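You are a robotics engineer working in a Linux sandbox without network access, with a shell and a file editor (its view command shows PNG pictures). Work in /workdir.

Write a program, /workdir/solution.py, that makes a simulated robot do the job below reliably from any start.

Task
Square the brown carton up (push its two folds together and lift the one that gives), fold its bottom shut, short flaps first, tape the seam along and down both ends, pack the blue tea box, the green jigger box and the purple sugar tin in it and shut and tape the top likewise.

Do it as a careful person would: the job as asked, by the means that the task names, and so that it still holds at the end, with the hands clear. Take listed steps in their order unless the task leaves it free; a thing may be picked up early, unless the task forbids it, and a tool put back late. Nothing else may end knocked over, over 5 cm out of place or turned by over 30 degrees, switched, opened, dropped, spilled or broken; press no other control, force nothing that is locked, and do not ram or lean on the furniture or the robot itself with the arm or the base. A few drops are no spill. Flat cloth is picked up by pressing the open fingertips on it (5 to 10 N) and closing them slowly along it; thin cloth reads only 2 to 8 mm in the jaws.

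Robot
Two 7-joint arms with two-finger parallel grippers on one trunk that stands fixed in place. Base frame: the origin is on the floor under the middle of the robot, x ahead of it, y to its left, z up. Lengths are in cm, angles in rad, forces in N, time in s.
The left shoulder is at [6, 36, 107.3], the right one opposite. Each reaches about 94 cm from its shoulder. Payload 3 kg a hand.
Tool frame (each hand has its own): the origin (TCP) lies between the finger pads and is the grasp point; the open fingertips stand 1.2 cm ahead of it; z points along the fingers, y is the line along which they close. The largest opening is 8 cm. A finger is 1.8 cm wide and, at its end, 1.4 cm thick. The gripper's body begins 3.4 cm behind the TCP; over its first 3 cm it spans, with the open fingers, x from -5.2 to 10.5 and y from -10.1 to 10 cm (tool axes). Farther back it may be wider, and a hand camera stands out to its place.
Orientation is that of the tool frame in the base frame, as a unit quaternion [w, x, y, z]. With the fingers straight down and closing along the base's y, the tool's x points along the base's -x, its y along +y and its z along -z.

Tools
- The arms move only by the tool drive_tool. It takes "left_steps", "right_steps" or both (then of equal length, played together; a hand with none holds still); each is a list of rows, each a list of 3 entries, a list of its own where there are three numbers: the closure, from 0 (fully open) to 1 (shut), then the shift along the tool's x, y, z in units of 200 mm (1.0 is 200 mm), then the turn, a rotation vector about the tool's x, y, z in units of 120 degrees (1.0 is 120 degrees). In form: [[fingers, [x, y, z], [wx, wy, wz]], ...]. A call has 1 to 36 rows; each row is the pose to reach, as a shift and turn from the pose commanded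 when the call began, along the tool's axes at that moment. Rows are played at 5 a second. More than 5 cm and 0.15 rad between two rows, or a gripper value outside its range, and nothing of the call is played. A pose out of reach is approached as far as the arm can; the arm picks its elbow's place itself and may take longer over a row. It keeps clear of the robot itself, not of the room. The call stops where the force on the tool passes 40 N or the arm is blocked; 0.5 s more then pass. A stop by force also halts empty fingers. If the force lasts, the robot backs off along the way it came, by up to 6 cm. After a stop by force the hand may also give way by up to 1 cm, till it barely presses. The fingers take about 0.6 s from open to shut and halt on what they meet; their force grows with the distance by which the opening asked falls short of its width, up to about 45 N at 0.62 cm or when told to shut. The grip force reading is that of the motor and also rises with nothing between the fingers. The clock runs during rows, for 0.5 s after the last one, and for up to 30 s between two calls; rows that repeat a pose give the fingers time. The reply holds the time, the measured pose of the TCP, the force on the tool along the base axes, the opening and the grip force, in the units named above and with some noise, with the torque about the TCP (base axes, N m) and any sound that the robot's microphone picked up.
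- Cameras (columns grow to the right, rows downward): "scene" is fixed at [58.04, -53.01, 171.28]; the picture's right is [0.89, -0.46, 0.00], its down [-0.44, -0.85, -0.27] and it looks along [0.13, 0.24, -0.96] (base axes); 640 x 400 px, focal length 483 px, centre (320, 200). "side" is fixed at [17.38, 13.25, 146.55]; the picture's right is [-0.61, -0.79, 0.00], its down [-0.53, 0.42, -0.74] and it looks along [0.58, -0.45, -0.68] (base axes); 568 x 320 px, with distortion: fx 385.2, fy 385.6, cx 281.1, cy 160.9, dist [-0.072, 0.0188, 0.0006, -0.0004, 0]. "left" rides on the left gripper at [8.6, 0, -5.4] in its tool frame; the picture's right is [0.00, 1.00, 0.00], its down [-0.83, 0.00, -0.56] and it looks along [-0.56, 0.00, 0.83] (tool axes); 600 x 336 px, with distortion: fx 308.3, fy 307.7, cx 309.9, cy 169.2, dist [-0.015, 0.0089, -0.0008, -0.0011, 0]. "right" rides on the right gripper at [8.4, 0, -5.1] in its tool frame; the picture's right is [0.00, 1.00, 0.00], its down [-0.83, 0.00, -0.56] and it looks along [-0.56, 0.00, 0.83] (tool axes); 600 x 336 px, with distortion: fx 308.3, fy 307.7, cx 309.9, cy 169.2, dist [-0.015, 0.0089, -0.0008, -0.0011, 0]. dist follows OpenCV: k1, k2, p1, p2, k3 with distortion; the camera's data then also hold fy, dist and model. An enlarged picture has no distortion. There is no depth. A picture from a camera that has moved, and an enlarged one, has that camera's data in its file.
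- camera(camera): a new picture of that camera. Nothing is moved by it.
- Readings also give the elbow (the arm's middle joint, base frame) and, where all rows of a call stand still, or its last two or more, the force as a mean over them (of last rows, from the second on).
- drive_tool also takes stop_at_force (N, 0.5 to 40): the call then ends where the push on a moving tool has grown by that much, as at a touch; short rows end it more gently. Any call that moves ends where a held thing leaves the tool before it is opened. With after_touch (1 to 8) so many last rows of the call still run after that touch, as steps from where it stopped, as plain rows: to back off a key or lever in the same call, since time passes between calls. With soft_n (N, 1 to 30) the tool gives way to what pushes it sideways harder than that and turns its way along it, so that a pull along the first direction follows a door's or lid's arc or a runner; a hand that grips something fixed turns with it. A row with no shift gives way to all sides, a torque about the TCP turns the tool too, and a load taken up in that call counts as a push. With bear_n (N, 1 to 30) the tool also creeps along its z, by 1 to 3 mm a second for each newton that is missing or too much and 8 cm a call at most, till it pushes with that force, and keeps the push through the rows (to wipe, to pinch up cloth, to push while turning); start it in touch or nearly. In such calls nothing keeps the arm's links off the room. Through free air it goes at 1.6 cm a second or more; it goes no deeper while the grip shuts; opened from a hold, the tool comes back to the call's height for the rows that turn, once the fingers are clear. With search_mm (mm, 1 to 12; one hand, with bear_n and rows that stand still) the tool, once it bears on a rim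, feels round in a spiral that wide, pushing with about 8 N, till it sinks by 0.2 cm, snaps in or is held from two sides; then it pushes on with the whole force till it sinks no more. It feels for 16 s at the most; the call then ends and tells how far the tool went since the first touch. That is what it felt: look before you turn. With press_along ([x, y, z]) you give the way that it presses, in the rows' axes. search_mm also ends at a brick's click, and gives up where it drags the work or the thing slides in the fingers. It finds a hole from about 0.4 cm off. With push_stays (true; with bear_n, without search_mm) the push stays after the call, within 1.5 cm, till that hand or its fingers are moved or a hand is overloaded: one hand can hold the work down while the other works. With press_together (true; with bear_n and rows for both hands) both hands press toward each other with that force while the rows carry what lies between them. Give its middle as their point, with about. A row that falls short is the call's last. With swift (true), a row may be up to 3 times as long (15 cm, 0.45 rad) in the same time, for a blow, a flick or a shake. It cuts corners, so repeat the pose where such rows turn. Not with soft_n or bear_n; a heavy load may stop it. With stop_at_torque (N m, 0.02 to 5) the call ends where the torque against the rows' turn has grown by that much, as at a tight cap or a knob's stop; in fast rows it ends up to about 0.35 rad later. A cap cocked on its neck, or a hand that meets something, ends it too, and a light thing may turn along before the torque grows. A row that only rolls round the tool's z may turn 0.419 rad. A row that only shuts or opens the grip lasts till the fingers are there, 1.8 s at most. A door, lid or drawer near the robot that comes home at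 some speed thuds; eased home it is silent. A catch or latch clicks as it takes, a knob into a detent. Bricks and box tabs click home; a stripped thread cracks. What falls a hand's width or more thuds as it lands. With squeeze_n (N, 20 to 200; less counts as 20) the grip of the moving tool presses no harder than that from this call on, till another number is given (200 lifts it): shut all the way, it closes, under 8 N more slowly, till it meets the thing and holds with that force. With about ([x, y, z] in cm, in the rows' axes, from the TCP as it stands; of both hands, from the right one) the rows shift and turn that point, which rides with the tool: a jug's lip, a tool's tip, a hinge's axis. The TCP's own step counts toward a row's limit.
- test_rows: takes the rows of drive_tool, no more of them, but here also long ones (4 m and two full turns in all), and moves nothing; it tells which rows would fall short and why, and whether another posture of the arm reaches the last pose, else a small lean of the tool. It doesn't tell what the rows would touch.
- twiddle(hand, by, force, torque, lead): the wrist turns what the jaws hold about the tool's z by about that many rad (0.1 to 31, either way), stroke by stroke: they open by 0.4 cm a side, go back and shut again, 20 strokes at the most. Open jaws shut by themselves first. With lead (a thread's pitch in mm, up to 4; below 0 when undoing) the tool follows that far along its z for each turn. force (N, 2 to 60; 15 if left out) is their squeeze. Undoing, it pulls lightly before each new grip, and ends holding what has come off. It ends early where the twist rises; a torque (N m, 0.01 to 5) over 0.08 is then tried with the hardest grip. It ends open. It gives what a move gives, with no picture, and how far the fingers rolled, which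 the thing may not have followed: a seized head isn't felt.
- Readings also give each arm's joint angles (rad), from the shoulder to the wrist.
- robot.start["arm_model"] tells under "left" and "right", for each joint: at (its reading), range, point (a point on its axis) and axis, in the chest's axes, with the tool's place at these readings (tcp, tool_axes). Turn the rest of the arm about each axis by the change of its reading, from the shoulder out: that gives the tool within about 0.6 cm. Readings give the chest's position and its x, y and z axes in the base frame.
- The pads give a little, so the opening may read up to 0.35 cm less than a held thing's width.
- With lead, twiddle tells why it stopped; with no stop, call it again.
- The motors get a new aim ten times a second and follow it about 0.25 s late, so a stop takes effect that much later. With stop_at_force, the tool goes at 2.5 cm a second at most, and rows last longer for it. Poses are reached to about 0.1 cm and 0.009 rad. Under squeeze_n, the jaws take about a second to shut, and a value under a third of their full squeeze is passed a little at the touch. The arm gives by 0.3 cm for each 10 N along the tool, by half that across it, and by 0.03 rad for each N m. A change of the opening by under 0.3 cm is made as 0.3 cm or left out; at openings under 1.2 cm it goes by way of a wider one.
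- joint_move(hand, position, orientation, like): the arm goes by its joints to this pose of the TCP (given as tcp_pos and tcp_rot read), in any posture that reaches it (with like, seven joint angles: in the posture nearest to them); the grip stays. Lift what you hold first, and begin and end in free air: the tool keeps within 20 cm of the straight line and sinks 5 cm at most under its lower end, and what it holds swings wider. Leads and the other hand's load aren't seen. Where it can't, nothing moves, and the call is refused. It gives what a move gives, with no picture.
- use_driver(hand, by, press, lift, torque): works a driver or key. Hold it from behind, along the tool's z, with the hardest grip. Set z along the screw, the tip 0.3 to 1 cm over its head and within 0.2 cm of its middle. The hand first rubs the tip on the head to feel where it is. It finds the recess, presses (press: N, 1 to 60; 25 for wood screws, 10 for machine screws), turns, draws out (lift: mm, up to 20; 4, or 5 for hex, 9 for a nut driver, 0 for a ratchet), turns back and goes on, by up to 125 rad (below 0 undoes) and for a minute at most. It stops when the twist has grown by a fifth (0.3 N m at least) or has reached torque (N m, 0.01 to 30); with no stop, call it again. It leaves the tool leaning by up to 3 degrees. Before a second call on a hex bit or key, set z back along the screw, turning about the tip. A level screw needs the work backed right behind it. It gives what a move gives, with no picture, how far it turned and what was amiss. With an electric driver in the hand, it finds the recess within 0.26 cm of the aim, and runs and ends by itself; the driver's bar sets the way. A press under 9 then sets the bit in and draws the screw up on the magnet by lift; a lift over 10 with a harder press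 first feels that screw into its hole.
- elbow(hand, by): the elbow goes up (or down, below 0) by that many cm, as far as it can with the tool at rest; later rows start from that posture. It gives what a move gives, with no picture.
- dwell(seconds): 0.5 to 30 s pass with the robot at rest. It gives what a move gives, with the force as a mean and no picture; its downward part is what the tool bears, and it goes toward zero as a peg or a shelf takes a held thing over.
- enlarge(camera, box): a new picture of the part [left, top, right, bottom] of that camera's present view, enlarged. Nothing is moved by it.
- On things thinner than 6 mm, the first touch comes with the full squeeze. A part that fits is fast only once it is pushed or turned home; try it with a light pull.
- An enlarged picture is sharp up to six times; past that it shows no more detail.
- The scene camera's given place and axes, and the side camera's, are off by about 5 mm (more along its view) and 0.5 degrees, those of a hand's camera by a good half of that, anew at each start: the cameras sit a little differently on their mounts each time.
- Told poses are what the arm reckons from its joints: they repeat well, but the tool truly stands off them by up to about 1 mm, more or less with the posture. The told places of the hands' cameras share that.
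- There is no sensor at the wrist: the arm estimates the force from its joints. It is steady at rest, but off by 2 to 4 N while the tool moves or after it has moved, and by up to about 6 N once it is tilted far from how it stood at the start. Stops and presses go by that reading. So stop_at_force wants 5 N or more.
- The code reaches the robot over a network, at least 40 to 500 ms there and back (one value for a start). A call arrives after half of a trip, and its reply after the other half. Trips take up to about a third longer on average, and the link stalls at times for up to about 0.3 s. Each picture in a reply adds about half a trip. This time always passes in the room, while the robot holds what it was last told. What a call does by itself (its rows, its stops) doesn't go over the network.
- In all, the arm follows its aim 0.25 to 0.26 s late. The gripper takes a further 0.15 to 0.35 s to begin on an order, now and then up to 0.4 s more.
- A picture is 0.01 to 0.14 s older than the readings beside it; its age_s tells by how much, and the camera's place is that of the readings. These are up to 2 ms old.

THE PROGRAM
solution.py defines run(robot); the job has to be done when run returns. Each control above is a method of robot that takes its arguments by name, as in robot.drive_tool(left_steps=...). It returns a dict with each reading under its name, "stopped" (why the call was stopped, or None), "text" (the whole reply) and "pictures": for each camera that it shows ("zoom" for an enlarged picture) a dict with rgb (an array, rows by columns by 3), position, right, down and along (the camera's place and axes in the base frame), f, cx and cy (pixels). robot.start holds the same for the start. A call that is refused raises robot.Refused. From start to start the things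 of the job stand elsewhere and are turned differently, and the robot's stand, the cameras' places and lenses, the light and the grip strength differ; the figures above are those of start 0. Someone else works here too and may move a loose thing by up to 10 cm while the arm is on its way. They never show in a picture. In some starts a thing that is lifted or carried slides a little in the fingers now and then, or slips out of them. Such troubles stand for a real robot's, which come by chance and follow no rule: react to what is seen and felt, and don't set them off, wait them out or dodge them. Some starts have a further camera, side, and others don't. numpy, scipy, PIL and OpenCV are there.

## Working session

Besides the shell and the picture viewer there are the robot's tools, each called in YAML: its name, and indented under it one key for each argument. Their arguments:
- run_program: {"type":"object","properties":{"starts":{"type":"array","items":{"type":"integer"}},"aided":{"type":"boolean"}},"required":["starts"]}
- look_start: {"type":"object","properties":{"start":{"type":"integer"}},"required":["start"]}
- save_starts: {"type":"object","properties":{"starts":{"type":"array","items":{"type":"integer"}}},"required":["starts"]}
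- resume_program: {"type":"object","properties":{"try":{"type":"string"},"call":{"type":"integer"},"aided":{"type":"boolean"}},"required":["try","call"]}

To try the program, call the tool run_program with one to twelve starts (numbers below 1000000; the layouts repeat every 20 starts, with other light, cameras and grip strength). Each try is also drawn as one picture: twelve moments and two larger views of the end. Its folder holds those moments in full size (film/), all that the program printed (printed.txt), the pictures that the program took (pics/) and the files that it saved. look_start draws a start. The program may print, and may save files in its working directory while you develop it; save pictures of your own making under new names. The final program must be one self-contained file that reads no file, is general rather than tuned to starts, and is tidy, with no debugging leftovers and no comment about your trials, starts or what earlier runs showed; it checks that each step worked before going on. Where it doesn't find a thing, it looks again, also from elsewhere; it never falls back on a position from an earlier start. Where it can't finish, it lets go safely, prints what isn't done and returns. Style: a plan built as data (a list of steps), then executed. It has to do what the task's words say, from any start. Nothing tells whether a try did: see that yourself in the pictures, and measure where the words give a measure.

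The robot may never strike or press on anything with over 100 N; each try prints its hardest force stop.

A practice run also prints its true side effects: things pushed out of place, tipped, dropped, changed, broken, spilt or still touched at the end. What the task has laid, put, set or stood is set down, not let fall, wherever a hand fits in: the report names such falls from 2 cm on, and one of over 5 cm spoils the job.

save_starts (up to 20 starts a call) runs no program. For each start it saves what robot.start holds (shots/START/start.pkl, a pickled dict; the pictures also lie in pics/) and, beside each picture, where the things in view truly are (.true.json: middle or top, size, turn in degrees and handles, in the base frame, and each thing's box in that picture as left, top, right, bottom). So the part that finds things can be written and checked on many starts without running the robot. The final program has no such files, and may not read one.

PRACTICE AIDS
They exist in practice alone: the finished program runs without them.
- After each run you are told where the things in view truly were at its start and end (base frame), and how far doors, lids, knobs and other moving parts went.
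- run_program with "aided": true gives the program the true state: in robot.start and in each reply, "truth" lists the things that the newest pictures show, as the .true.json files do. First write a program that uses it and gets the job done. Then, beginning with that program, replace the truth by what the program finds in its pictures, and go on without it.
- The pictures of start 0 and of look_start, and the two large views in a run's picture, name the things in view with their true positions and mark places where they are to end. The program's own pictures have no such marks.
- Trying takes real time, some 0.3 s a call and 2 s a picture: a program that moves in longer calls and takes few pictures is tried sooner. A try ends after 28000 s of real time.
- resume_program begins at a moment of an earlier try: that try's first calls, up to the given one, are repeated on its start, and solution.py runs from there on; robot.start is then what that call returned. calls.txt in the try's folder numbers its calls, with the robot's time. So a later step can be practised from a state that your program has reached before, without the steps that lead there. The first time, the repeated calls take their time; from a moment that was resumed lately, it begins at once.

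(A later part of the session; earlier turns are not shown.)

```bash
cd /workdir && sed -n 1,470p prog/d_job.py
```

```text
# ---------------------------------------------------------------- poses of the hands

def clasp(side, middle, across, half, gap, roll):
    """One of two hands whose fingertips press opposite walls, rolled about the line between them."""
    slope = 13 * cosd(roll)
    out = half + gap + TIP * cosd(slope) + TIP_HALF * abs(sind(slope))
    return (middle + side * across * out + rot(across, -roll) @ Z * TIP * sind(slope),
            facing(side, across, slope, 1, roll))


class Flaps:
    """A pair of opposite flaps, one for each hand. Their angle is 0 when upright and 90 when shut."""

    def __init__(self, carton, top, pair):
        self.span, depth = FLAPS[pair]
        self.middle = carton.at(z=top - depth)
        self.across = carton.ex if pair == 'short' else -carton.ey

    def axes(self, side, angle):
        """The hinge, the way along the flap and the normal of its outer face."""
        out = side * self.across
        return self.middle + out * self.span, Z * cosd(angle) - out * sind(angle), Z * sind(angle) + out * cosd(angle)

    def on_face(self, side, angle, radius, slope, gap=0.0, camera=-1, face=1):
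        """Fingertips on the outer face (or the inner one, -1), this far from the hinge."""
        hinge, along, normal = self.axes(side, angle)
        R = facing(side, self.across, slope, camera)
        corner = vec(TIP_HALF * np.clip(-6 * face * (R[:, 0] @ normal), -1, 1), 0, TIP)
        return hinge + along * radius + face * normal * (BOARD / 2 + gap) - R @ corner, R

    def under_finger(self, side, angle, radius, gap=0.0):
        """One fingertip of an open hand on the outer face. The hand is in line with the seam and leans outward,
        so that it fits between the other two flaps."""
        hinge, along, normal = self.axes(side, angle)
        aside = np.cross(Z, self.across)
        lean = rot(aside, side * 20)
        corner = -side * self.across * (4 + TIP_THICK * np.interp(angle, (60, 80), (1, 0))) - Z * TIP
        return hinge + along * radius + normal * (BOARD / 2 + gap) - lean @ corner, lean @ frame(-Z, -aside)

    def on_edge(self, side, angle, slope, gap=0.0):
        """The sides of the fingers against the flap's end, the fingertips 2 cm below it."""
        hinge, along, normal = self.axes(side, angle)
        R = facing(side, self.across, slope, -1)
        return hinge + along * FLAP_LENGTH + normal * BOARD / 2 + R @ vec(TIP_HALF, 0, 2 - TIP) + side * self.across * gap, R


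def by_butt(gun, turn=0, pitch=0, lift=0.0, tilt=0):
    """A hand on the end of the tape gun's handle, which is raised about the nose by the pitch.
    The hand is turned against the gun, and tilts toward its nose."""
    place, length = gun.place, GUN_NOSE[0] - GUN_BUTT[0]
    p = gun.at(GUN_BUTT) + place.ex * length * (1 - cosd(pitch)) + Z * (length * sind(pitch) + lift + 0.3)
    return p, rot(place.ey, -tilt) @ upright(place.yaw + turn)


def clearance(points, blocks):
    """How far the points keep from things (place, size) that stand on the table."""
    gaps = [np.inf]
    for place, size in blocks:
        d = points - place.at(z=size[2] / 2)
        beyond = np.abs(np.column_stack([d @ place.ex, d @ place.ey, d[:, 2]])) - np.array(size) / 2
        gaps.append((np.linalg.norm(np.maximum(beyond, 0), axis=1) + np.minimum(beyond.max(axis=1), 0)).min())
    return min(gaps)


class Grasp:
    """A way of holding one of the things. Turn is the hand's yaw against the thing's, back its offset from the middle."""

    BODY = np.array([(x, y, -3.4) for x in (-3.2, 0, 3.2) for y in np.linspace(-10, 10, 11)]
                    + [(x, y, -3.4) for x in (-5.2, 6.7, 10.5) for y in (-2.1, 0, 2.1)])

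    def __init__(self, name, hand, turn, pitch=0, roll=0, back=0.0, depth=2.2, skew=0):
        self.name, self.hand, self.turn, self.skew = name, hand, turn, skew
        self.pitch, self.roll, self.back, self.depth = pitch, roll, back, depth
        self.width = SIZES[name][1]
        self.opening = 8.0 if skew or roll else min(8.0, self.width + 2.4)
        self.closure = 1 - self.opening / 8

    def pose(self, place, held=False):
        """The hand's pose; once held, the thing has lined up with the pads."""
        yaw = place.yaw + self.turn
        p = place.at(z=SIZES[self.name][2] - self.depth + TIP * cosd(self.pitch) + 0.02 * abs(self.roll)) - heading(yaw) * self.back
        if held:
            return p, upright(yaw, self.pitch)
        return p - heading(yaw + 90) * 0.047 * self.roll, upright(yaw + self.skew, self.pitch, self.roll)

    def clear(self, place, blocks, held=False):
        """Whether the open hand keeps off the table and the other things."""
        p, R = self.pose(place, held)
        fingers = np.array([(x, side * (self.opening / 2 + out), z) for x in (-TIP_HALF, TIP_HALF) for side in (-1, 1)
                            for out, z in ((0, TIP), (TIP_THICK, TIP), (2.0, -1.0), (2.6, -3.4))])
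        body = p + self.BODY @ R.T
        points = np.vstack([body, p + fingers @ R.T])
        return (points[:, 2].min() > TABLE + 0.3 and clearance(points, blocks) > 0.4
                and clearance(body, [(place, SIZES[self.name])]) > 0.3)


def moving_grasps(name):
    """Ways to take a thing wherever it stands, the plainest first."""
    round_thing = name == TIN
    ways = itertools.product(HANDS, range(0, 360, 20 if round_thing else 180), (0,) if round_thing else (0, -11, 11, -22, 22),
                             (0, -10, 10, -20, 20, -30, 30, 40, 48), (0, -9, 9, -17, 17), (0, 1) if round_thing else (0, -2, 2, 3))
    ways = [way for way in ways if not (round_thing and way[5] and way[3] < 30)]

    def awkwardness(way):
        hand, _, skew, pitch, roll, back = way
        return 45 * (hand == 'right') + 2 * abs(skew) + abs(pitch) + 2.5 * abs(roll) + 8 * abs(back)
    return (Grasp(name, hand, turn, pitch, roll, back, skew=skew)
            for hand, turn, skew, pitch, roll, back in sorted(ways, key=awkwardness))


def packing_grasps(name):
    """The hand stops at the rim. What goes to the carton's floor is held by its top, and with one end low."""
    if name == TIN:
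        return (Grasp(name, 'left', turn, depth=0.8) for turn in range(180, 540, 20))
    if name == BLUE:
        return (Grasp(name, 'left', turn, 24, back=2.7, depth=1.4) for turn in (0, 180))
    return (Grasp(name, 'left', turn, pitch) for pitch in (0, 8, -8, 15, -15) for turn in (0, 180))


# ---------------------------------------------------------------- the job

class Bench:
    """Where the work is done: as near to the robot as the table's edge allows."""

    def __init__(self, edge):
        self.edge, x = edge, max(66.5, edge + 9)
        y = np.interp(x, (66.5, 72), (-9, -2))
        self.flat = Place(x, y - 4, -85)          # the flat carton's lower long wall, ex toward the fold that gives
        self.taping = Place(x, min(y, -6), -20)   # the standing carton, ex along its seam
        self.packing = Place(max(66.5, edge + 5), -9, -20)
        first = max(60, edge + 3.5)
        self.shelf = [Place(x, y, yaw) for y in (25, 22)
                      for xs in (np.linspace(first, min(first + 20, 84.5), 3), np.arange(first, 86, 1.5))
                      for yaw in (90, 270) for x in xs]
        self.relay = [Place(x + dx, y, yaw) for y in (0, 4, -4, 8, -8, 12) for dx in (0, -3, 3, 6) for yaw in range(0, 360, 45)]


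UPRIGHT, SQUARE, SHUT = (0, 0), (88, 88), (90, 90)


class Job:
    """The steps of the job. Each begins and ends with the hands off the work, and raises Trouble if it fails."""

    def __init__(self, robot):
        self.rig = Rig(robot)
        self.sight = Sight(self.rig)
        self.failures = (Trouble, robot.Refused)
        self.bench = self.carton = self.gun = self.gun_home = self.gun_seat = self.held = None
        self.form, self.items, self.gun_tilt = FLAT, {}, 0

    @property
    def top(self):
        return self.form.top

    @property
    def headroom(self):
        """A height at which a hand, and a box in it, pass over the carton and the things."""
        return 14 if self.form == FLAT else self.top + 11

    # ---- looking

    def survey(self):
        sight = self.sight
        self.rig.rest()
        sight.edge = sight.search('table\'s edge', sight.table_edge)
        self.bench = Bench(sight.edge)
        self.items = {name: sight.item(sight.pictures, name) or sight.search(name, sight.item, name) for name in SIZES}
        self.carton = sight.flat(sight.pictures) or sight.search('flat carton', sight.flat)

    def close_in(self, approach, place, cm, degrees, what, finder, *arguments):
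        """Brings the hands up to a thing and looks again from there, since it may have been moved meanwhile."""
        for _ in range(6):
            approach(place)
            seen = finder(self.sight.look(), *arguments, place)
            if seen and seen.near(place, cm, degrees):
                return seen
            place = seen or self.sight.search(what, finder, *arguments, place)
        raise Trouble('the %s does not stay where it is seen' % what)

    def close_in_on_carton(self, approach, cm=1.2, degrees=5):
        def to(place):
            self.carton = place
            approach()
        self.carton = self.close_in(to, self.carton, cm, degrees, 'carton', self.sight.carton, self.form)

    def confirm(self, complaint, form, place=None):
        """Checks that the carton has come to this form and place."""
        place = place or self.carton
        if not self.looks_like(form, place):
            self.rig.rest()
            need(self.looks_like(form, place), complaint)
        self.form, self.carton = form, place
        self.carton = self.sight.carton(self.sight.pictures, form, place) or self.sight.search('carton', self.sight.carton, form, place)

    def looks_like(self, form, place):
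        """Whether the pictures speak no more for the carton's old form, or for any one flap's old angle."""
        sight, old = self.sight, self.form
        place = sight.carton(sight.look(), form, place) or place
        if isinstance(old, Standing) and old.top == form.top and old != form:
            others = [form.with_flap(pair, k, angle).shape(place) for pair in FLAPS
                      for k, angle in enumerate(getattr(old, pair)) if angle != getattr(form, pair)[k]]
        else:
            others = [old.shape(sight.carton(sight.pictures, old, self.carton) or self.carton)] * (old != form)
        return all(sight.prefers(sight.pictures, place, form.shape(place), other) > -0.4 for other in others)

    # ---- the three things

    def blocks(self, but):
        """All that stands on the table, but one thing."""
        if self.form == FLAT:
            carton = [(self.carton.shifted(SHORT_PANEL / 2), (32, 23.4, 1.2))]
        else:
            carton = [(self.carton, (31.5, 13, 11.5)), (self.carton, (19, 27, 11.5))]
        return carton + [(place, SIZES[name]) for name, place in self.items.items() if name != but]

    def choose(self, grasps, place, held=False):
        """The first of the grasps that is clear of other things and within reach, also from above."""
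        rig = self.rig
        for grasp in grasps:
            arm, pose = rig.arm[grasp.hand], grasp.pose(place, held)
            if (arm.spare(*pose) > 0.5 and grasp.clear(place, self.blocks(grasp.name), held)
                    and all(arm.posture(*rig.above(grasp.hand, *pose, height)) is not None for height in (0, self.headroom))):
                return grasp
        return None

    def hover(self, hand, p, R, closure, height, over):
        """Brings a hand above a pose, by a way that clears whatever is lower than `over`."""
        rig = self.rig
        now, turned = rig.aim[hand]
        if np.linalg.norm((p - now)[:2]) > 3 or np.linalg.norm(rotvec_of(turned.T @ R)) > 0.3:
            rig.rise([hand], over)
            rig.travel({hand: rig.above(hand, p, R, over)}, closure)
        rig.go(hand, p + Z * height, R, closure)

    def take(self, name, grasps):
        rig, chosen = self.rig, []

        def approach(place):
            self.items[name] = place
            grasp = self.choose(itertools.chain(chosen, grasps(name)), place)
            need(grasp, 'no hand can get at the %s' % name)
            chosen[:] = [grasp]
            rig.rest([h for h in HANDS if h != grasp.hand])
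            self.hover(grasp.hand, *grasp.pose(place), grasp.closure, 5.5, self.headroom)
        self.items[name] = self.close_in(approach, self.items[name], 1.0, 8, name, self.sight.item, name)
        grasp = chosen[0]
        p, R = grasp.pose(self.items[name])
        with rig.retracing():
            rig.go(grasp.hand, p + Z * 4, R)
            rig.descend(grasp.hand, p, name)
        rig.jaws(grasp.hand, 1, squeeze_n=20)
        self.held = grasp
        self.check_hold()
        rig.shift(grasp.hand, Z * 3)
        self.check_hold()
        return grasp

    def check_hold(self):
        grasp = self.held
        if not 3.3 < self.rig.width(grasp.hand) < 6.8:
            self.held = None
            self.rig.jaws(grasp.hand, 0)
            raise Trouble('the %s is not in the fingers' % grasp.name)

    def set_down(self, place):
        rig, grasp = self.rig, self.held
        p, R = grasp.pose(place, held=True)
        self.hover(grasp.hand, p, R, None, 2.2, self.headroom)
        self.check_hold()
        rig.go(grasp.hand, p - Z * 0.5, step=0.25, stop_at_force=7)
        rig.jaws(grasp.hand, grasp.closure)
        self.held, self.items[grasp.name] = None, place
        rig.rise([grasp.hand], 12)

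    def free_spot(self, grasp):
        """Where the held thing can be set down: on the left for good, or by the right hand for the left one."""
        name = grasp.name
        length, width, _ = SIZES[name]
        for spot in (self.bench.shelf if grasp.hand == 'left' else []) + self.bench.relay:
            spot = spot.shifted(turn=-grasp.turn)
            outline = np.array([spot.at(x * length, y * width, 1) for x in np.linspace(-0.5, 0.5, 5) for y in (-0.5, 0, 0.5)])
            if (clearance(outline, self.blocks(name)) > 3.5 and self.choose([grasp], spot, held=True)
                    and self.choose(packing_grasps(name), spot)):
                return spot
        return self.items[name]

    def aside(self, name):
        place = self.items[name]
        return place.c[1] > 20 and self.choose(packing_grasps(name), place) is not None

    def see_items(self):
        sight = self.sight
        self.rig.rest()
        sight.look()
        self.items = {name: sight.item(sight.pictures, name, place) or sight.search(name, sight.item, name, place)
                      for name, place in self.items.items()}

    def make_room(self):
        """Sets the three things aside, in a row on the left; what only the right hand reaches is handed on."""
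        for _ in range(10):
            if all(map(self.aside, self.items)):
                self.see_items()
            waiting = [name for name in self.items if not self.aside(name)]
            if not waiting:
                return
            ways = [self.choose(moving_grasps(name), self.items[name]) for name in waiting]
            ways = sorted(filter(None, ways), key=lambda g: (g.hand, -self.items[g.name].c[1]))
            need(ways, 'no hand can get at the %s' % waiting[0])
            self.set_down(self.free_spot(self.take(ways[0].name, moving_grasps)))
        raise Trouble('the things are still in the way')

    # ---- the flat carton

    def drag(self):
        """Slides the flat carton toward its place under the fingertips: one hand fetches it, two turn it."""
        rig, goal = self.rig, self.bench.flat.shifted(SHORT_PANEL / 2)
        far = self.carton.shifted(SHORT_PANEL / 2).distance(goal) > 4
        hands, spread = (('right',), 0) if far else (HANDS, 9)
        turn = 0 if far else np.clip(wrap(goal.yaw - self.carton.yaw), -50, 50)

        def pose(hand, share, height):
            out = SIDE[hand] * heading(-90 + turn * (share - 0.5))
            p = self.carton.shifted(SHORT_PANEL / 2).toward(goal, share).at(z=TIP + height) + out * spread
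            return rig.within_reach(hand, p, upright(bearing(out), 0 if far else -12))

        def approach():
            rig.rest([h for h in HANDS if h not in hands])
            rig.rise(hands, 14)
            rig.travel({h: pose(h, 0, 12) for h in hands}, 0.5)
            rig.play({h: [pose(h, 0, 4)] for h in hands})
        self.close_in_on_carton(approach, 2, 8)
        rig.play({h: [pose(h, 0, 1.9)] for h in hands}, step=1.0)
        free = rig.forces()
        rig.play({h: [pose(h, 0, 0.65)] for h in hands}, step=0.25)
        sunk = rig.bear(hands, -Z, free, 9)
        rig.play({h: [pose(h, k, 0.65 - sunk[h]) for k in np.linspace(0, 1, 16)] for h in hands}, step=1.5)
        rig.rise(hands, 20)
        expected = Place(*goal.c[:2], self.carton.yaw + turn).shifted(-SHORT_PANEL / 2)
        self.carton = self.sight.search('flat carton', self.sight.flat, expected)

    def lay_out(self):
        for _ in range(9):
            if self.carton.near(self.bench.flat, 2.5, 7):
                return
            self.drag()
        raise Trouble('the flat carton does not follow the fingers')

    def fold_pose(self, side, opened, press=0.0, lift=0.0, lean=None, roll=None):
        """A hand at one fold of the carton, whose walls are opened by this angle while it rolls on its lower edge."""
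        if roll is None:
            level = bearing((LONG_PANEL + SHORT_PANEL * cosd(opened), SHORT_PANEL * sind(opened)))
            roll = level * np.interp(opened, (12, 50), (0, 1)) + np.interp(opened, (100, 148), (0, 15))
        if side < 0:
            x, z = LONG_PANEL * (0.5 - cosd(roll)), LONG_PANEL * sind(roll)
            lean = np.interp(opened, (30, 110, 148), (0, 28, 39)) if lean is None else lean
        else:
            x, z = LONG_PANEL / 2 + SHORT_PANEL * cosd(opened - roll), SHORT_PANEL * sind(opened - roll)
            lean = np.interp(opened, (30, 110), (0, 10))
        R = rot(self.carton.ey, side * lean) @ frame(-Z, side * self.carton.ex)
        below = np.interp(opened, (15, 50), (0.27 if side < 0 else 0.65, 0.8))
        touch = vec(-TIP_HALF - BOARD * min(1, opened / 50), 0, TIP - below)
        return self.carton.at(x - side * press, 0, BOARD + z + lift) - R @ touch, R

    def squeeze(self, free):
        return np.mean([self.rig.push(h, -SIDE[h] * self.carton.ex, free) for h in HANDS])

    def square_up(self):
        """Pushes the two folds together, lifts the one that gives and folds the walls on till they stay square."""
        rig = self.rig

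        def approach():
            self.lay_out()
            rig.rise(HANDS, 14)
            rig.travel({h: self.fold_pose(SIDE[h], 2, -1.3, 13) for h in HANDS}, 0.35)
            rig.both(self.fold_pose, [(2, -1.3, 4)])
        approach()
        self.close_in_on_carton(approach)
        with rig.retracing():
            rig.both(self.fold_pose, [(2, -1.3, 2), (2, -1.3, 1.5)], step=1.0)
            free = rig.forces()
            rig.both(self.fold_pose, [(2, -1.3)], step=0.25)
            need(all(rig.push(h, -Z, free) < 8 for h in HANDS), 'a hand came down on the carton')
            press = 1.0
            for _ in range(4):
                rig.both(self.fold_pose, [(2, press)], step=0.25)
                lack = 33 - self.squeeze(free)
                if abs(lack) < 1.5:
                    break
                press += min(0.6, 0.038 * lack)
            need(lack < 10, 'the folds are not between the fingers')
            rig.both(self.fold_pose, [(a, np.interp(a, (6, 15, 30), (press, 0.9, 0.3))) for a in (*range(3, 13), *range(14, 31, 2))])
            for angles in np.array_split((*range(33, 133, 3), 134, 136), 9):
                need(self.squeeze(free) < 20, 'the folds do not give')
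                rig.both(self.fold_pose, [(a, np.interp(a, (30, 45), (0.3, 0))) for a in angles])
        rig.wait(12)
        rig.both(self.fold_pose, (132, 128, 124, 120))
        rig.both(self.fold_pose, [(120 - 24 * k, 0, 0, np.interp(k, (0, 0.5, 1), (31, 40, 35)), 47.7 - 41.7 * k)
                                  for k in np.linspace(0.1, 1, 10)])
        rig.play({h: [(rig.aim[h][0] + SIDE[h] * self.carton.ex * (3 - SIDE[h]),)] for h in HANDS}, step=0.4)
        rig.play({h: [(rig.aim[h][0] * (1, 1, 0) + SIDE[h] * self.carton.ex * 3 + Z * (TABLE + 25),)] for h in HANDS})
        self.confirm('the carton has not opened', TUBE)

    # ---- the squared carton

    def grip_walls(self, pose, across):
        """Closes both hands, standing 1 cm off, on the walls."""
        rig = self.rig
        free = rig.forces()
        rig.both(pose, [-0.45], step=0.25)
        need(np.mean([rig.push(h, -SIDE[h] * across, free) for h in HANDS]) > 3, 'the carton is not between the hands')

    def stand_up(self):
        """Lifts the tube between the fingertips and stands it with the bottom flaps up."""
        rig, goal = self.rig, Place(*self.bench.taping.c[:2], self.bench.flat.yaw)

        def pose(side, gap, turned=0, height=HALF_WIDTH):
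            place = self.carton.toward(goal, turned / 90)
            middle = place.at(z=height) + rot(place.ex, -turned) @ (1.2 * Z - 1.5 * place.ey)
            return clasp(side, middle, place.ex, HALF_LENGTH, gap, turned - 25)

        def approach():
            rig.rise(HANDS, 25)
            rig.travel({h: (self.carton.at(SIDE[h] * 19, 0, 25), facing(SIDE[h], self.carton.ex, 55, 1)) for h in HANDS}, 0.35)
            rig.both(pose, [(4, 0, 12), (3.5, 0, HALF_WIDTH)])
        self.close_in_on_carton(approach)
        with rig.retracing():
            rig.both(pose, [1.2], step=1.0)
            self.grip_walls(pose, self.carton.ex)
            rig.both(pose, [(-0.45, a, min(15, 10 + a / 6)) for a in range(0, 91, 6)] + [(-0.45, 90, 12.3)], step=2)
        rig.both(pose, [(-0.45, 90, 11.7), (1, 90, 11.7)], step=0.25)
        rig.both(pose, [(5, 90, 13)])
        rig.play({h: [(goal.at(SIDE[h] * 19, 0, 27), facing(SIDE[h], goal.ex, 40, 1))] for h in HANDS})
        self.confirm('the carton does not stand', Standing(BOTTOM_UP, UPRIGHT, UPRIGHT), goal)

    def flaps(self, pair):
        """The flaps as the hands work on them: those of the top a little off their middles, within easier reach."""
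        nearer = (0, 0) if self.top != TOP_UP else (0, -3) if pair == 'short' else (-3.5, 0)
        return Flaps(self.carton.shifted(*nearer), self.top, pair)

    def fold_short_flaps(self, pose, sure, deepest):
        """Folds them far past square and holds them there, so that they spring back to about level.
        Beyond the sure angle a flap may meet what is packed, so each hand goes on only while it finds room."""
        rig, angles = self.rig, dict.fromkeys(HANDS, sure)
        free = rig.forces()
        with rig.retracing():
            rig.both(pose, np.linspace(0, sure, 30))
            for _ in range((deepest - sure) // 4):
                angles = {h: a + 4 * (np.linalg.norm(rig.force(h) - free[h]) < 12) for h, a in angles.items()}
                rig.play({h: [pose(SIDE[h], a)] for h, a in angles.items()})
        rig.wait(15)
        rig.both(pose, range(sure, 30, -10))
        self.draw_back()
        self.confirm('a short flap has not stayed down', self.form._replace(short=SQUARE))

    def fold_bottom_short_flaps(self):
        def pose(side, angle, gap=0):
            radius = np.interp(angle, (0, 45, 90, 120, 159), (4.5, 3.8, 2.5, 2.7, 4.1))
            return self.flaps('short').under_finger(side, angle, radius, gap)
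        self.come_down(lambda side: pose(side, 0, 2), 0)
        self.fold_short_flaps(pose, 141, 153)

    def turn_carton(self):
        """Turns the carton on the table by one of its long flaps, so that the tape gun can follow its seam."""
        rig, goal = self.rig, self.bench.taping

        def pose(share, lift):
            place = self.carton.toward(goal, share)
            return place.at(0, -FLAPS['long'][0], self.top + 4.9 + lift), upright(place.yaw)
```

```bash
cd /workdir && sed -n 470,914p prog/d_job.py
```

```text
            return place.at(0, -FLAPS['long'][0], self.top + 4.9 + lift), upright(place.yaw)

        def approach():
            rig.rest(['left'])
            rig.rise(['right'], self.top + 13)
            rig.travel({'right': pose(0, 8)}, 0.5)
            rig.go('right', *pose(0, 4.5))
        self.close_in_on_carton(approach)
        with rig.retracing():
            rig.go('right', *pose(0, 3.5))
            rig.descend('right', pose(0, 0)[0], 'flap')
            rig.jaws('right', 1, 5, squeeze_n=20)
            need(0.1 < rig.width('right') < 0.8, 'the flap is not in the fingers')
            rig.play({'right': [pose(k, 0.1) for k in np.linspace(0, 1, 14)]})
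        rig.jaws('right', 0.5, 4)
        rig.go('right', *pose(1, 8))
        self.carton = self.sight.search('carton', self.sight.carton, self.form, goal)
        need(self.carton.near(goal, 2.5, 7), 'the carton has not turned along')

    def come_down(self, pose, closure):
        """Brings both hands over the carton's flaps and then down to their first poses."""
        rig = self.rig

        def approach():
            rig.rise(HANDS, self.top + 11)
            rig.travel({h: rig.above(h, *pose(SIDE[h]), self.top + 11) for h in HANDS}, closure)
        self.close_in_on_carton(approach)
        rig.play({h: [rig.above(h, *pose(SIDE[h]), self.top + 9.5), pose(SIDE[h])] for h in HANDS}, step=2.5)

    def draw_back(self):
        """Takes both hands up over the flaps and apart."""
        rig = self.rig
        rig.rise(HANDS, self.top + 11)
        rig.play({h: [(rig.aim[h][0] - SIDE[h] * 9 * Y,)] for h in HANDS})

    def fold_top_short_flaps(self):
        """Pushes them up by their ends, since a push from below would lift the carton, and then folds them in."""
        def at_end(side, angle, gap=0):
            return self.flaps('short').on_edge(side, angle, np.interp(angle, (-50, -10), (88, 75)), gap)

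        def on_face(side, angle):
            return self.flaps('short').on_face(side, angle, np.interp(angle, (0, 45, 90, 130, 159), (4.6, 4, 3, 2.8, 3.2)), 72)
        self.come_down(lambda side: at_end(side, -70, 1.5), 0.7)
        self.rig.both(at_end, range(-70, -9, 5))
        self.fold_short_flaps(on_face, 124, 156)

    def on_long_flap(self, side, angle, gap=0):
        radius, slope = np.interp(angle, (0, 45, 90), (5.3, 4.5, 3.1)), np.interp(angle, (0, 60), (72, 50))
        return self.flaps('long').on_face(side, angle, radius, slope, gap)

    def press_long_flaps(self, hands):
        rig, free = self.rig, self.rig.forces()
        for first in (0, 35, 70):
            rig.both(self.on_long_flap, range(first, min(first + 31, 96), 5), hands)
            need(all(np.linalg.norm(rig.force(h) - free[h]) < 25 for h in hands), 'a long flap is jammed')

    def leave_long_flaps(self, resting):
        self.rig.wait(10)
        self.rig.both(self.on_long_flap, range(90, 20, -10))
        self.draw_back()
        self.confirm('a long flap has not stayed folded', self.form._replace(long=(resting, resting)))

    def fold_bottom_long_flaps(self):
        self.come_down(lambda side: self.on_long_flap(side, 0, 2), 0.1)
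        with self.rig.retracing():
            self.press_long_flaps(HANDS)
        self.leave_long_flaps(53)

    def fold_top_long_flaps(self):
        """The near short flap stands too high over the tin, so the left hand holds it down till the first long flap
        lies over it. While one hand folds, the other one bears on the carton, which would slide away."""
        rig = self.rig

        def on_near_end(lift):
            return Flaps(self.carton.shifted(-6.8), self.top, 'long').on_face(-1, 90, 2.0, 70, lift - 0.4)

        def at_end(side, angle=-92, gap=3):
            return self.flaps('long').on_edge(side, angle, np.interp(angle, (-50, -20), (52, 75)), gap)

        def fold(hand):
            rig.both(at_end, [(angle, 0) for angle in range(-92, -9, 4)], [hand])
            self.press_long_flaps([hand])
        self.come_down(lambda side: at_end(side) if side > 0 else on_near_end(4), 0.55)
        free = rig.forces()
        with rig.retracing():
            rig.go('left', *on_near_end(-0.3), step=0.4)
            rig.bear(['left'], -Z, free, 15)
            fold('right')
            rig.bear(['right'], -Z, free, 14)
            rig.play({'left': [on_near_end(6), rig.above('left', *at_end(-1), self.top + 7), at_end(-1)]}, step=2.5)
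            fold('left')
        self.leave_long_flaps(39)

    def carry(self, goal, form, roll, along=0.0):
        """Lifts the carton between the fingertips, rolls it by this angle on the way, and sets it down."""
        rig = self.rig
        first, last = (5.85 if top == TOP_UP else 11.0 for top in (self.top, form.top))

        def pose(side, gap, share=0, height=first, rolled=None):
            place = self.carton.toward(goal, share)
            return clasp(side, place.at(along, 0, height), -place.ey, HALF_WIDTH, gap, roll * (share - 1) if rolled is None else rolled)

        def over(place, hand, height, slope):
            return place.at(along, -SIDE[hand] * 16, height), facing(SIDE[hand], -place.ey, slope, 1)

        def approach():
            rig.rise(HANDS, self.top + 13)
            rig.travel({h: over(self.carton, h, self.top + 13, 60) for h in HANDS}, 0.35)
            rig.both(pose, [(8, 0, self.top + 7 - a / 45, -a) for a in range(0, roll + 1, 30)] + [4])
        self.close_in_on_carton(approach)
        with rig.retracing():
            rig.both(pose, [1.2], step=1.0)
            self.grip_walls(pose, -self.carton.ey)
            rig.both(pose, [(-0.45, k, 15.5 if roll else last + 0.4) for k in np.linspace(0, 1, 25)] + [(-0.45, 1, last + 0.65)], step=2)
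        rig.both(pose, [(-0.45, 1, last), (1, 1, last)], step=0.25)
        rig.both(pose, [(5, 1, last + 2.2)])
        rig.play({h: [over(goal, h, form.top + 13, 50)] for h in HANDS})
        self.confirm('the carton does not stand as it should', form, goal)

    def turn_over(self):
        self.carry(self.bench.packing, Standing(TOP_UP, UPRIGHT, UPRIGHT), 180)

    def move_carton(self, purpose):
        goal = getattr(self.bench, purpose)
        if not self.carton.near(goal, 2.5, 6):
            self.carry(goal, self.form, 0, -4)

    def splay_flaps(self, pair, bend):
        """Bends two top flaps outward till they stay out, so that a hand can come down to the rim."""
        rig = self.rig

        def pose(side, angle, gap=0):
            slope = np.interp(angle, (0, 90), (84, 88) if pair == 'short' and side > 0 else (72, 85))
            radius = np.interp(angle, (0, 60, 90, 140), (5, 4.4, 3.5, 3))
            return self.flaps(pair).on_face(side, -angle, radius, slope, gap, face=-1)
        self.come_down(lambda side: pose(side, 0, 0.8), 0.7 if pair == 'short' else 0.5)
        with rig.retracing():
            rig.both(pose, range(0, bend + 1, 5))
        rig.wait(10)
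        rig.both(pose, range(bend - 10, 25, -10))
        self.draw_back()
        self.confirm('a %s flap has not stayed out' % pair, self.form._replace(**{pair: (-0.58 * bend,) * 2}))

    def packed(self, name):
        return self.sight.inside(self.sight.look(), name, self.carton) > 7

    def pack(self, name, along):
        """Sets a thing into the carton, this far along the seam from its middle."""
        rig = self.rig
        rig.rest(['right'])
        if not self.packed(name):
            self.items[name] = self.sight.search(name, self.sight.item, name, self.items[name])
            if not self.choose(packing_grasps(name), self.items[name]):
                self.set_down(self.free_spot(self.take(name, moving_grasps)))
            self.lower_in(self.take(name, packing_grasps), along)
            need(self.packed(name), 'the %s is not in the carton' % name)
        del self.items[name]

    def lower_in(self, grasp, along):
        rig = self.rig

        def pose(height):
            yaw = self.carton.yaw + (180 if grasp.name == TIN else 90)
            return self.carton.at(along, 0, self.top + height) - heading(yaw) * 0.6 * grasp.back, upright(yaw)

        def approach():
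            rig.rise(['left'], self.top + 11)
            rig.travel({'left': pose(11)})
            self.check_hold()
        self.close_in_on_carton(approach)
        with rig.retracing():
            rig.go('left', *pose(6))
            rig.go('left', *pose(-3.65), step=0.5, stop_at_force=10)
            need(rig.pose('left')[0][2] < TABLE + self.top - 1, 'the %s does not go into the carton' % grasp.name)
        width = rig.width('left')
        rig.jaws('left', 1 - (width + 0.15) / 8, 5)
        rig.jaws('left', 1 - (width + 0.9) / 8)
        self.held = None
        rig.rise(['left'], self.top + 9)

    # ---- the tape

    def gun_pose(self, point, where, axes):
        """The right hand's pose that brings a point of the gun to this place, with the gun's axes so."""
        return where + axes @ (GUN_GRASP - point), axes * (-1, 1, -1) @ rot(Y, self.gun_tilt)

    def gun_grasp(self, gun):
        """From above, leaning a little where the reach demands it, be it there or at the gun's own place."""
        for self.gun_tilt in (0, -4, -8, -12):
            poses = [self.gun_pose(GUN_MIDDLE, g.middle, g.axes) for g in (gun, self.gun_home)]
            if all(self.rig.arm['right'].spare(*pose) > 1 for pose in poses):
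                break
        return poses[0]

    def roller(self, x, z, lean):
        """The right hand's pose with the roller at x along the seam and z over the shut flaps, the handle leaning ahead."""
        carton = self.carton
        axes = rot(carton.ey, -lean) @ np.column_stack([-Z, carton.ex, -carton.ey])
        return self.gun_pose(GUN_ROLLER, carton.at(x, 0, self.top + z), axes)

    def gun_way(self, gun, lift=0.15):
        """The way of the held gun from the table to upright. Its nose stays down till the handle is steep:
        lifted level, it would twist in the fingers."""
        start, end = gun.place.shifted(*GUN_NOSE[:2]), Place(max(66, self.bench.edge + 4), -54, -75)
        stations = [(start.toward(end, k), 68 * max(0, k - 0.25) / 0.75, lift) for k in np.linspace(0, 1, 21)]
        stations += [(end.shifted(turn=-10), 80, 5), (Place(end.c[0], -42, -110), 90, 21)]
        return [self.gun_pose(GUN_NOSE, nose.at(z=height), rot(Z, nose.yaw) @ rot(Y, pitch)) for nose, pitch, height in stations]

    def holds_gun(self):
        return self.held is None and self.rig.closure['right'] == 1 and self.rig.width('right') > 1.5

    def check_gun(self):
        need(self.holds_gun(), 'the tape gun is not in the fingers')

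    def close_in_on_gun(self, pose, closure):
        """Brings the right hand over the pose that goes with the gun's place, and gives that pose."""
        side = self.gun.side

        def approach(gun):
            need(gun.side == side, 'the tape gun has turned over')
            self.hover('right', *pose(gun), closure, 6, 27)
        self.gun = self.close_in(approach, self.gun, 1.2, 7, 'tape gun', self.sight.gun)
        return pose(self.gun)

    def grip_handle(self, pose, squeeze):
        rig = self.rig
        p, R = self.close_in_on_gun(pose, 0.3)
        with rig.retracing():
            rig.go('right', p + Z * 4.5, R)
            rig.descend('right', p, 'tape gun')
            rig.jaws('right', 1, 6, squeeze_n=squeeze)
            need(abs(rig.width('right') - HANDLE_WIDTH) < 0.5, 'the handle is not between the fingers')

    def topple_gun(self):
        """Pushes over a gun that stands on edge, with the hand clear of a raised handle.
        It tumbles some way, so it is sent toward the table's free middle, if possible onto its side plate."""
        rig, middle = self.rig, vec((self.bench.edge + 95) / 2, -53, TABLE)
        side = min((1, -1), key=lambda s: np.linalg.norm(self.gun.at(GUN_ROLL) + s * 14 * self.gun.axes[:, 2] - middle) + 2 * s)

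        def beside_roll(gun):
            p = gun.at(GUN_ROLL) - side * gun.axes[:, 2] * 6.5 + gun.place.ex * (-1.5 if gun.pitch > 0 else 1.5) + Z * (2.5 + TIP)
            return rig.within_reach('right', p, upright(rig.arm['right'].nearest_yaw(p, gun.place.yaw)))
        p, _ = self.close_in_on_gun(beside_roll, 1)
        over = side * self.gun.axes[:, 2]
        rig.descend('right', p, 'tape gun')
        rig.play({'right': [(p + over * 2.5,), (p + over * 6 + Z,), (p + over * 9 + Z,)]}, step=0.35)

    def pull_gun(self):
        """Draws a gun that lies too far off, or too near the carton, to a free spot under the fingertips."""
        rig = self.rig

        def on_roll(gun):
            p = gun.at(GUN_ROLL) - self.carton.ey * 1.5
            p[2] = gun.at(GUN_TAPE)[:, 2].max() + TIP
            return rig.within_reach('right', p, upright(self.carton.yaw - 90))
        p, _ = self.close_in_on_gun(on_roll, 0.7)
        rig.go('right', p + Z * 3)
        free = rig.forces()
        rig.go('right', p - Z * 1.5, step=0.25, stop_at_force=7)
        rig.bear(['right'], -Z, free, 10)
        rig.shift('right', (vec(max(68, self.bench.edge + 8), -50, 0) - self.gun.at(GUN_GRASP)) * (1, 1, 0), step=1.0)

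    def swing_gun(self):
        """Lifts the gun by the end of its handle, where it swivels in a light grip, and lays it on its side plate."""
        rig, goal = self.rig, Gun(Place(max(72, self.bench.edge + 10), -56, -60))
        turn, flip = 180 * (cosd(self.gun.place.yaw - 200) < 0), self.gun.side == PLATE_UP
        self.grip_handle(lambda gun: by_butt(gun, turn), 20)
        rig.play({'right': [by_butt(self.gun, turn, pitch) for pitch in range(5, 71, 5)]}, step=2)
        rig.shift('right', Z * 5)
        turn += 180 * flip
        rig.travel({'right': by_butt(goal, turn, 70, 5)})
        rig.go('right', *by_butt(goal, turn, 70, 5, 52 * flip))
        free = rig.forces()
        for pitches in np.array_split(np.arange(70, -1, -2), 6):
            rig.play({'right': [by_butt(goal, turn, a, 0, flip * np.interp(a, (15, 60), (0, 52))) for a in pitches]}, step=1.0)
            need(rig.push('right', -Z, free) < 20, 'the tape gun does not swivel')
        rig.jaws('right', 0.3)

    def find_gun(self):
        """Looks for the gun, and sees to it that it lies on its side plate with the handle to hand."""
        rig, sight = self.rig, self.sight
        for _ in range(7):
            rig.rise(['right'], 30)
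            rig.travel({'right': (sight.GUN_LOOKOUT, upright(180))}, 0.2)
            gun = self.gun = sight.search('tape gun', sight.gun, self.gun)
            self.gun_home = self.gun_home or gun
            handy = gun.side == PLATE_DOWN and -105 < wrap(gun.place.yaw) < 60
            poses = [self.gun_grasp(gun)] if handy else [by_butt(gun), by_butt(gun, pitch=70, lift=5)]
            if clearance(gun.at(np.array([GUN_ROLL, GUN_BUTT])), self.blocks(None)) < 8:
                self.pull_gun()
            elif gun.side in (ON_BACK, ON_ROLLER):
                self.topple_gun()
            elif any(rig.arm['right'].spare(*pose) < 0.5 for pose in poses):
                self.pull_gun()
            elif not handy:
                self.swing_gun()
            else:
                return
        raise Trouble('the tape gun does not come to lie on its side plate')

    def take_gun(self):
        if not self.holds_gun():
            self.find_gun()
            self.grip_handle(self.gun_grasp, 200)
            self.gun_seat = self.sight.gun_seat()
            self.rig.play({'right': self.gun_way(self.gun)}, step=2.5)
            self.check_gun()

    def gun_slide(self):
        """How far the gun has slid in the fingers since it was gripped."""
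        aside, along = self.sight.gun_seat() - self.gun_seat
        return max(abs(aside), along)

    def lay_gun_down(self):
        """Lays the gun in its place, keeping as far off the table as it may have slid, and feels for the table last."""
        rig, lift = self.rig, 0.15 if self.gun_slide() < 0.8 else 2.5
        way = self.gun_way(self.gun_home, lift)[::-1]
        rig.play({'right': way[:2]}, step=2.5)
        rig.play({'right': way[2:4]}, step=0.7)
        rig.play({'right': way[4:]}, step=2.0)
        rig.shift('right', -Z * lift, step=0.25, stop_at_force=9)
        rig.jaws('right', 0.3)
        rig.rest()

    def put_gun_back(self):
        """Sees that the gun lies in its place, and puts it there if it does not."""
        for _ in range(3):
            self.gun = self.sight.search('tape gun', self.sight.gun, self.gun_home)
            if self.gun.near(self.gun_home, 3.5, 20):
                return
            self.take_gun()
            self.lay_gun_down()
        raise Trouble('the tape gun is not in its place')

    def hold_down(self, x, y, R):
        """Presses the long flaps shut with the left hand, which also keeps the carton from sliding.
        The fingers close as they sink, so that each keeps to its spot on a flap."""
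        rig = self.rig

        def pose(angle, gap=0.0):
            opening = 2 * (FLAPS['long'][0] - 5.0 * sind(angle))
            return self.carton.at(x, y, self.top + TIP + 5.0 * cosd(angle) + gap), R, max(0, 1 - opening / 8)
        rig.rise(['left'], self.top + 10)
        rig.travel({'left': pose(33, 4.5)[:2]}, 0)
        rig.go('left', *pose(33, 2.5))
        free = rig.forces()
        rig.play({'left': [pose(angle) for angle in range(33, 86, 4)]}, step=0.7)
        rig.go('left', *pose(90, -0.5), step=0.2)
        rig.bear(['left'], -Z, free, 16)

    def roll(self, stations, step=0.5):
        self.rig.play({'right': [self.roller(*station) for station in stations]}, step=step)
        self.check_gun()

    def lay_tape(self):
        """Runs the tape up the far end, along the seam and down the near end, and cuts it.
        The arm gives, so the roller is aimed a little into the walls."""
        rig = self.rig

        def near_end():
            return rot(self.carton.ey, -12) @ upright(self.carton.yaw + 180)

        def approach():
            rig.rise(['left'], self.top + 10)
            rig.travel({'left': (self.carton.at(-7, 0, self.top + 10), near_end())}, 0.2)
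        for _ in range(3):
            self.close_in_on_carton(approach)
            self.hold_down(-7, 0, near_end())
            self.carton = self.sight.carton(self.sight.look(), self.form._replace(long=SHUT), self.carton) or self.carton
            shut = rig.pose('left')[0][2] < TABLE + self.top + TIP + 0.5
            if shut:
                break
        need(shut, 'the long flaps do not shut')
        carton = self.carton
        self.roll([(16, 1, 5), (13.5, -4.3, 5)], 3)
        need(self.gun_slide() < 1.1, 'the tape gun has slid in the fingers')
        rig.sounds.clear()
        self.roll([(9.8, -4.3, 5), (9.8, -4.3, 5), (9.9, -0.6, 5), (10.8, 0.5, 5), (10.5, 1.6, 5), (9.7, 2.6, 5), (8.3, 2.6, 5)])
        free = rig.forces()
        self.roll([(8.3, 1.3, 5)], 0.25)
        z = 1.3 - rig.bear(['right'], -Z, free, 9, give=0.045, limit=1.5)['right']
        self.roll([(6, z, 5)])
        need(rig.heard('rip'), 'the tape did not take on the carton')
        rig.shift('left', Z * 5)
        rig.shift('left', Z * 3 + carton.ey * 20)
        self.roll([(0, z - 0.1, 25), (-8, z - 0.3, 45)], 0.6)
        self.hold_down(-1.5, 5, rot(carton.ex, -25) @ upright(carton.yaw - 90))
        self.roll([(-10, z, 50), (-12.2, z, 55), (-12.2, z - 2, 55), (-9.4, z - 2.4, 55), (-9.4, z - 6.2, 55)], 0.4)
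        self.roll([(-13, z - 6.2, 55), (-21, z - 6.2, 35)], 0.6)
        need(rig.heard('snap'), 'the tape is not cut')
        self.form = self.form._replace(long=SHUT)
        rig.shift('left', Z * 6)
        rig.shift('left', Z * 5 + carton.ey * 20)
        self.roll([(-18, 0, 20), (-14, 6, 5)], 4)

    def tape_seam(self):
        sight = self.sight
        if self.form.long != SHUT or not sight.taped(sight.look(), self.carton, self.top):
            self.take_gun()
            self.lay_tape()
            self.lay_gun_down()
        self.carton = sight.search('carton', sight.carton, self.form, self.carton)
        sight.search('tape on the seam', sight.taped, self.carton, self.top)

    def clear_hands(self):
        self.rig.rest()

    def let_go(self):
        """Puts down what is held and takes the hands away."""
        rig = self.rig
        if self.held:
            self.set_down(self.free_spot(self.held))
        if self.holds_gun():
            rig.rise(['left'], self.top + 10)
            rig.rest(['left'])
            rig.shift('right', Z * 2 + unit((rig.aim['right'][0] - self.carton.c) * (1, 1, 0)) * 2)
            rig.rise(['right'], self.top + 26)
            self.lay_gun_down()
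        rig.rest()


PLAN = [
    ('find the carton and the things', Job.survey),
    ('set the things aside', Job.make_room),
    ('square the carton up', Job.square_up),
    ('stand the carton bottom up', Job.stand_up),
    ('fold the bottom\'s short flaps', Job.fold_bottom_short_flaps),
    ('turn the bottom\'s seam ahead', Job.turn_carton),
    ('fold the bottom\'s long flaps', Job.fold_bottom_long_flaps),
    ('tape the bottom', Job.tape_seam),
    ('put the tape gun back', Job.put_gun_back),
    ('bring the carton within easy reach', Job.move_carton, 'packing'),
    ('turn the carton over', Job.turn_over),
    ('bend the top\'s long flaps out', Job.splay_flaps, 'long', 135),
    ('bend the top\'s short flaps out', Job.splay_flaps, 'short', 110),
    ('pack the blue tea box', Job.pack, BLUE, 0.6),
    ('pack the green jigger box', Job.pack, GREEN, 0),
    ('pack the purple sugar tin', Job.pack, TIN, -5.75),
    ('fold the top\'s short flaps', Job.fold_top_short_flaps),
    ('fold the top\'s long flaps', Job.fold_top_long_flaps),
    ('move the carton well onto the table', Job.move_carton, 'taping'),
    ('tape the top', Job.tape_seam),
    ('put the tape gun back again', Job.put_gun_back),
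    ('clear the hands', Job.clear_hands),
]
```

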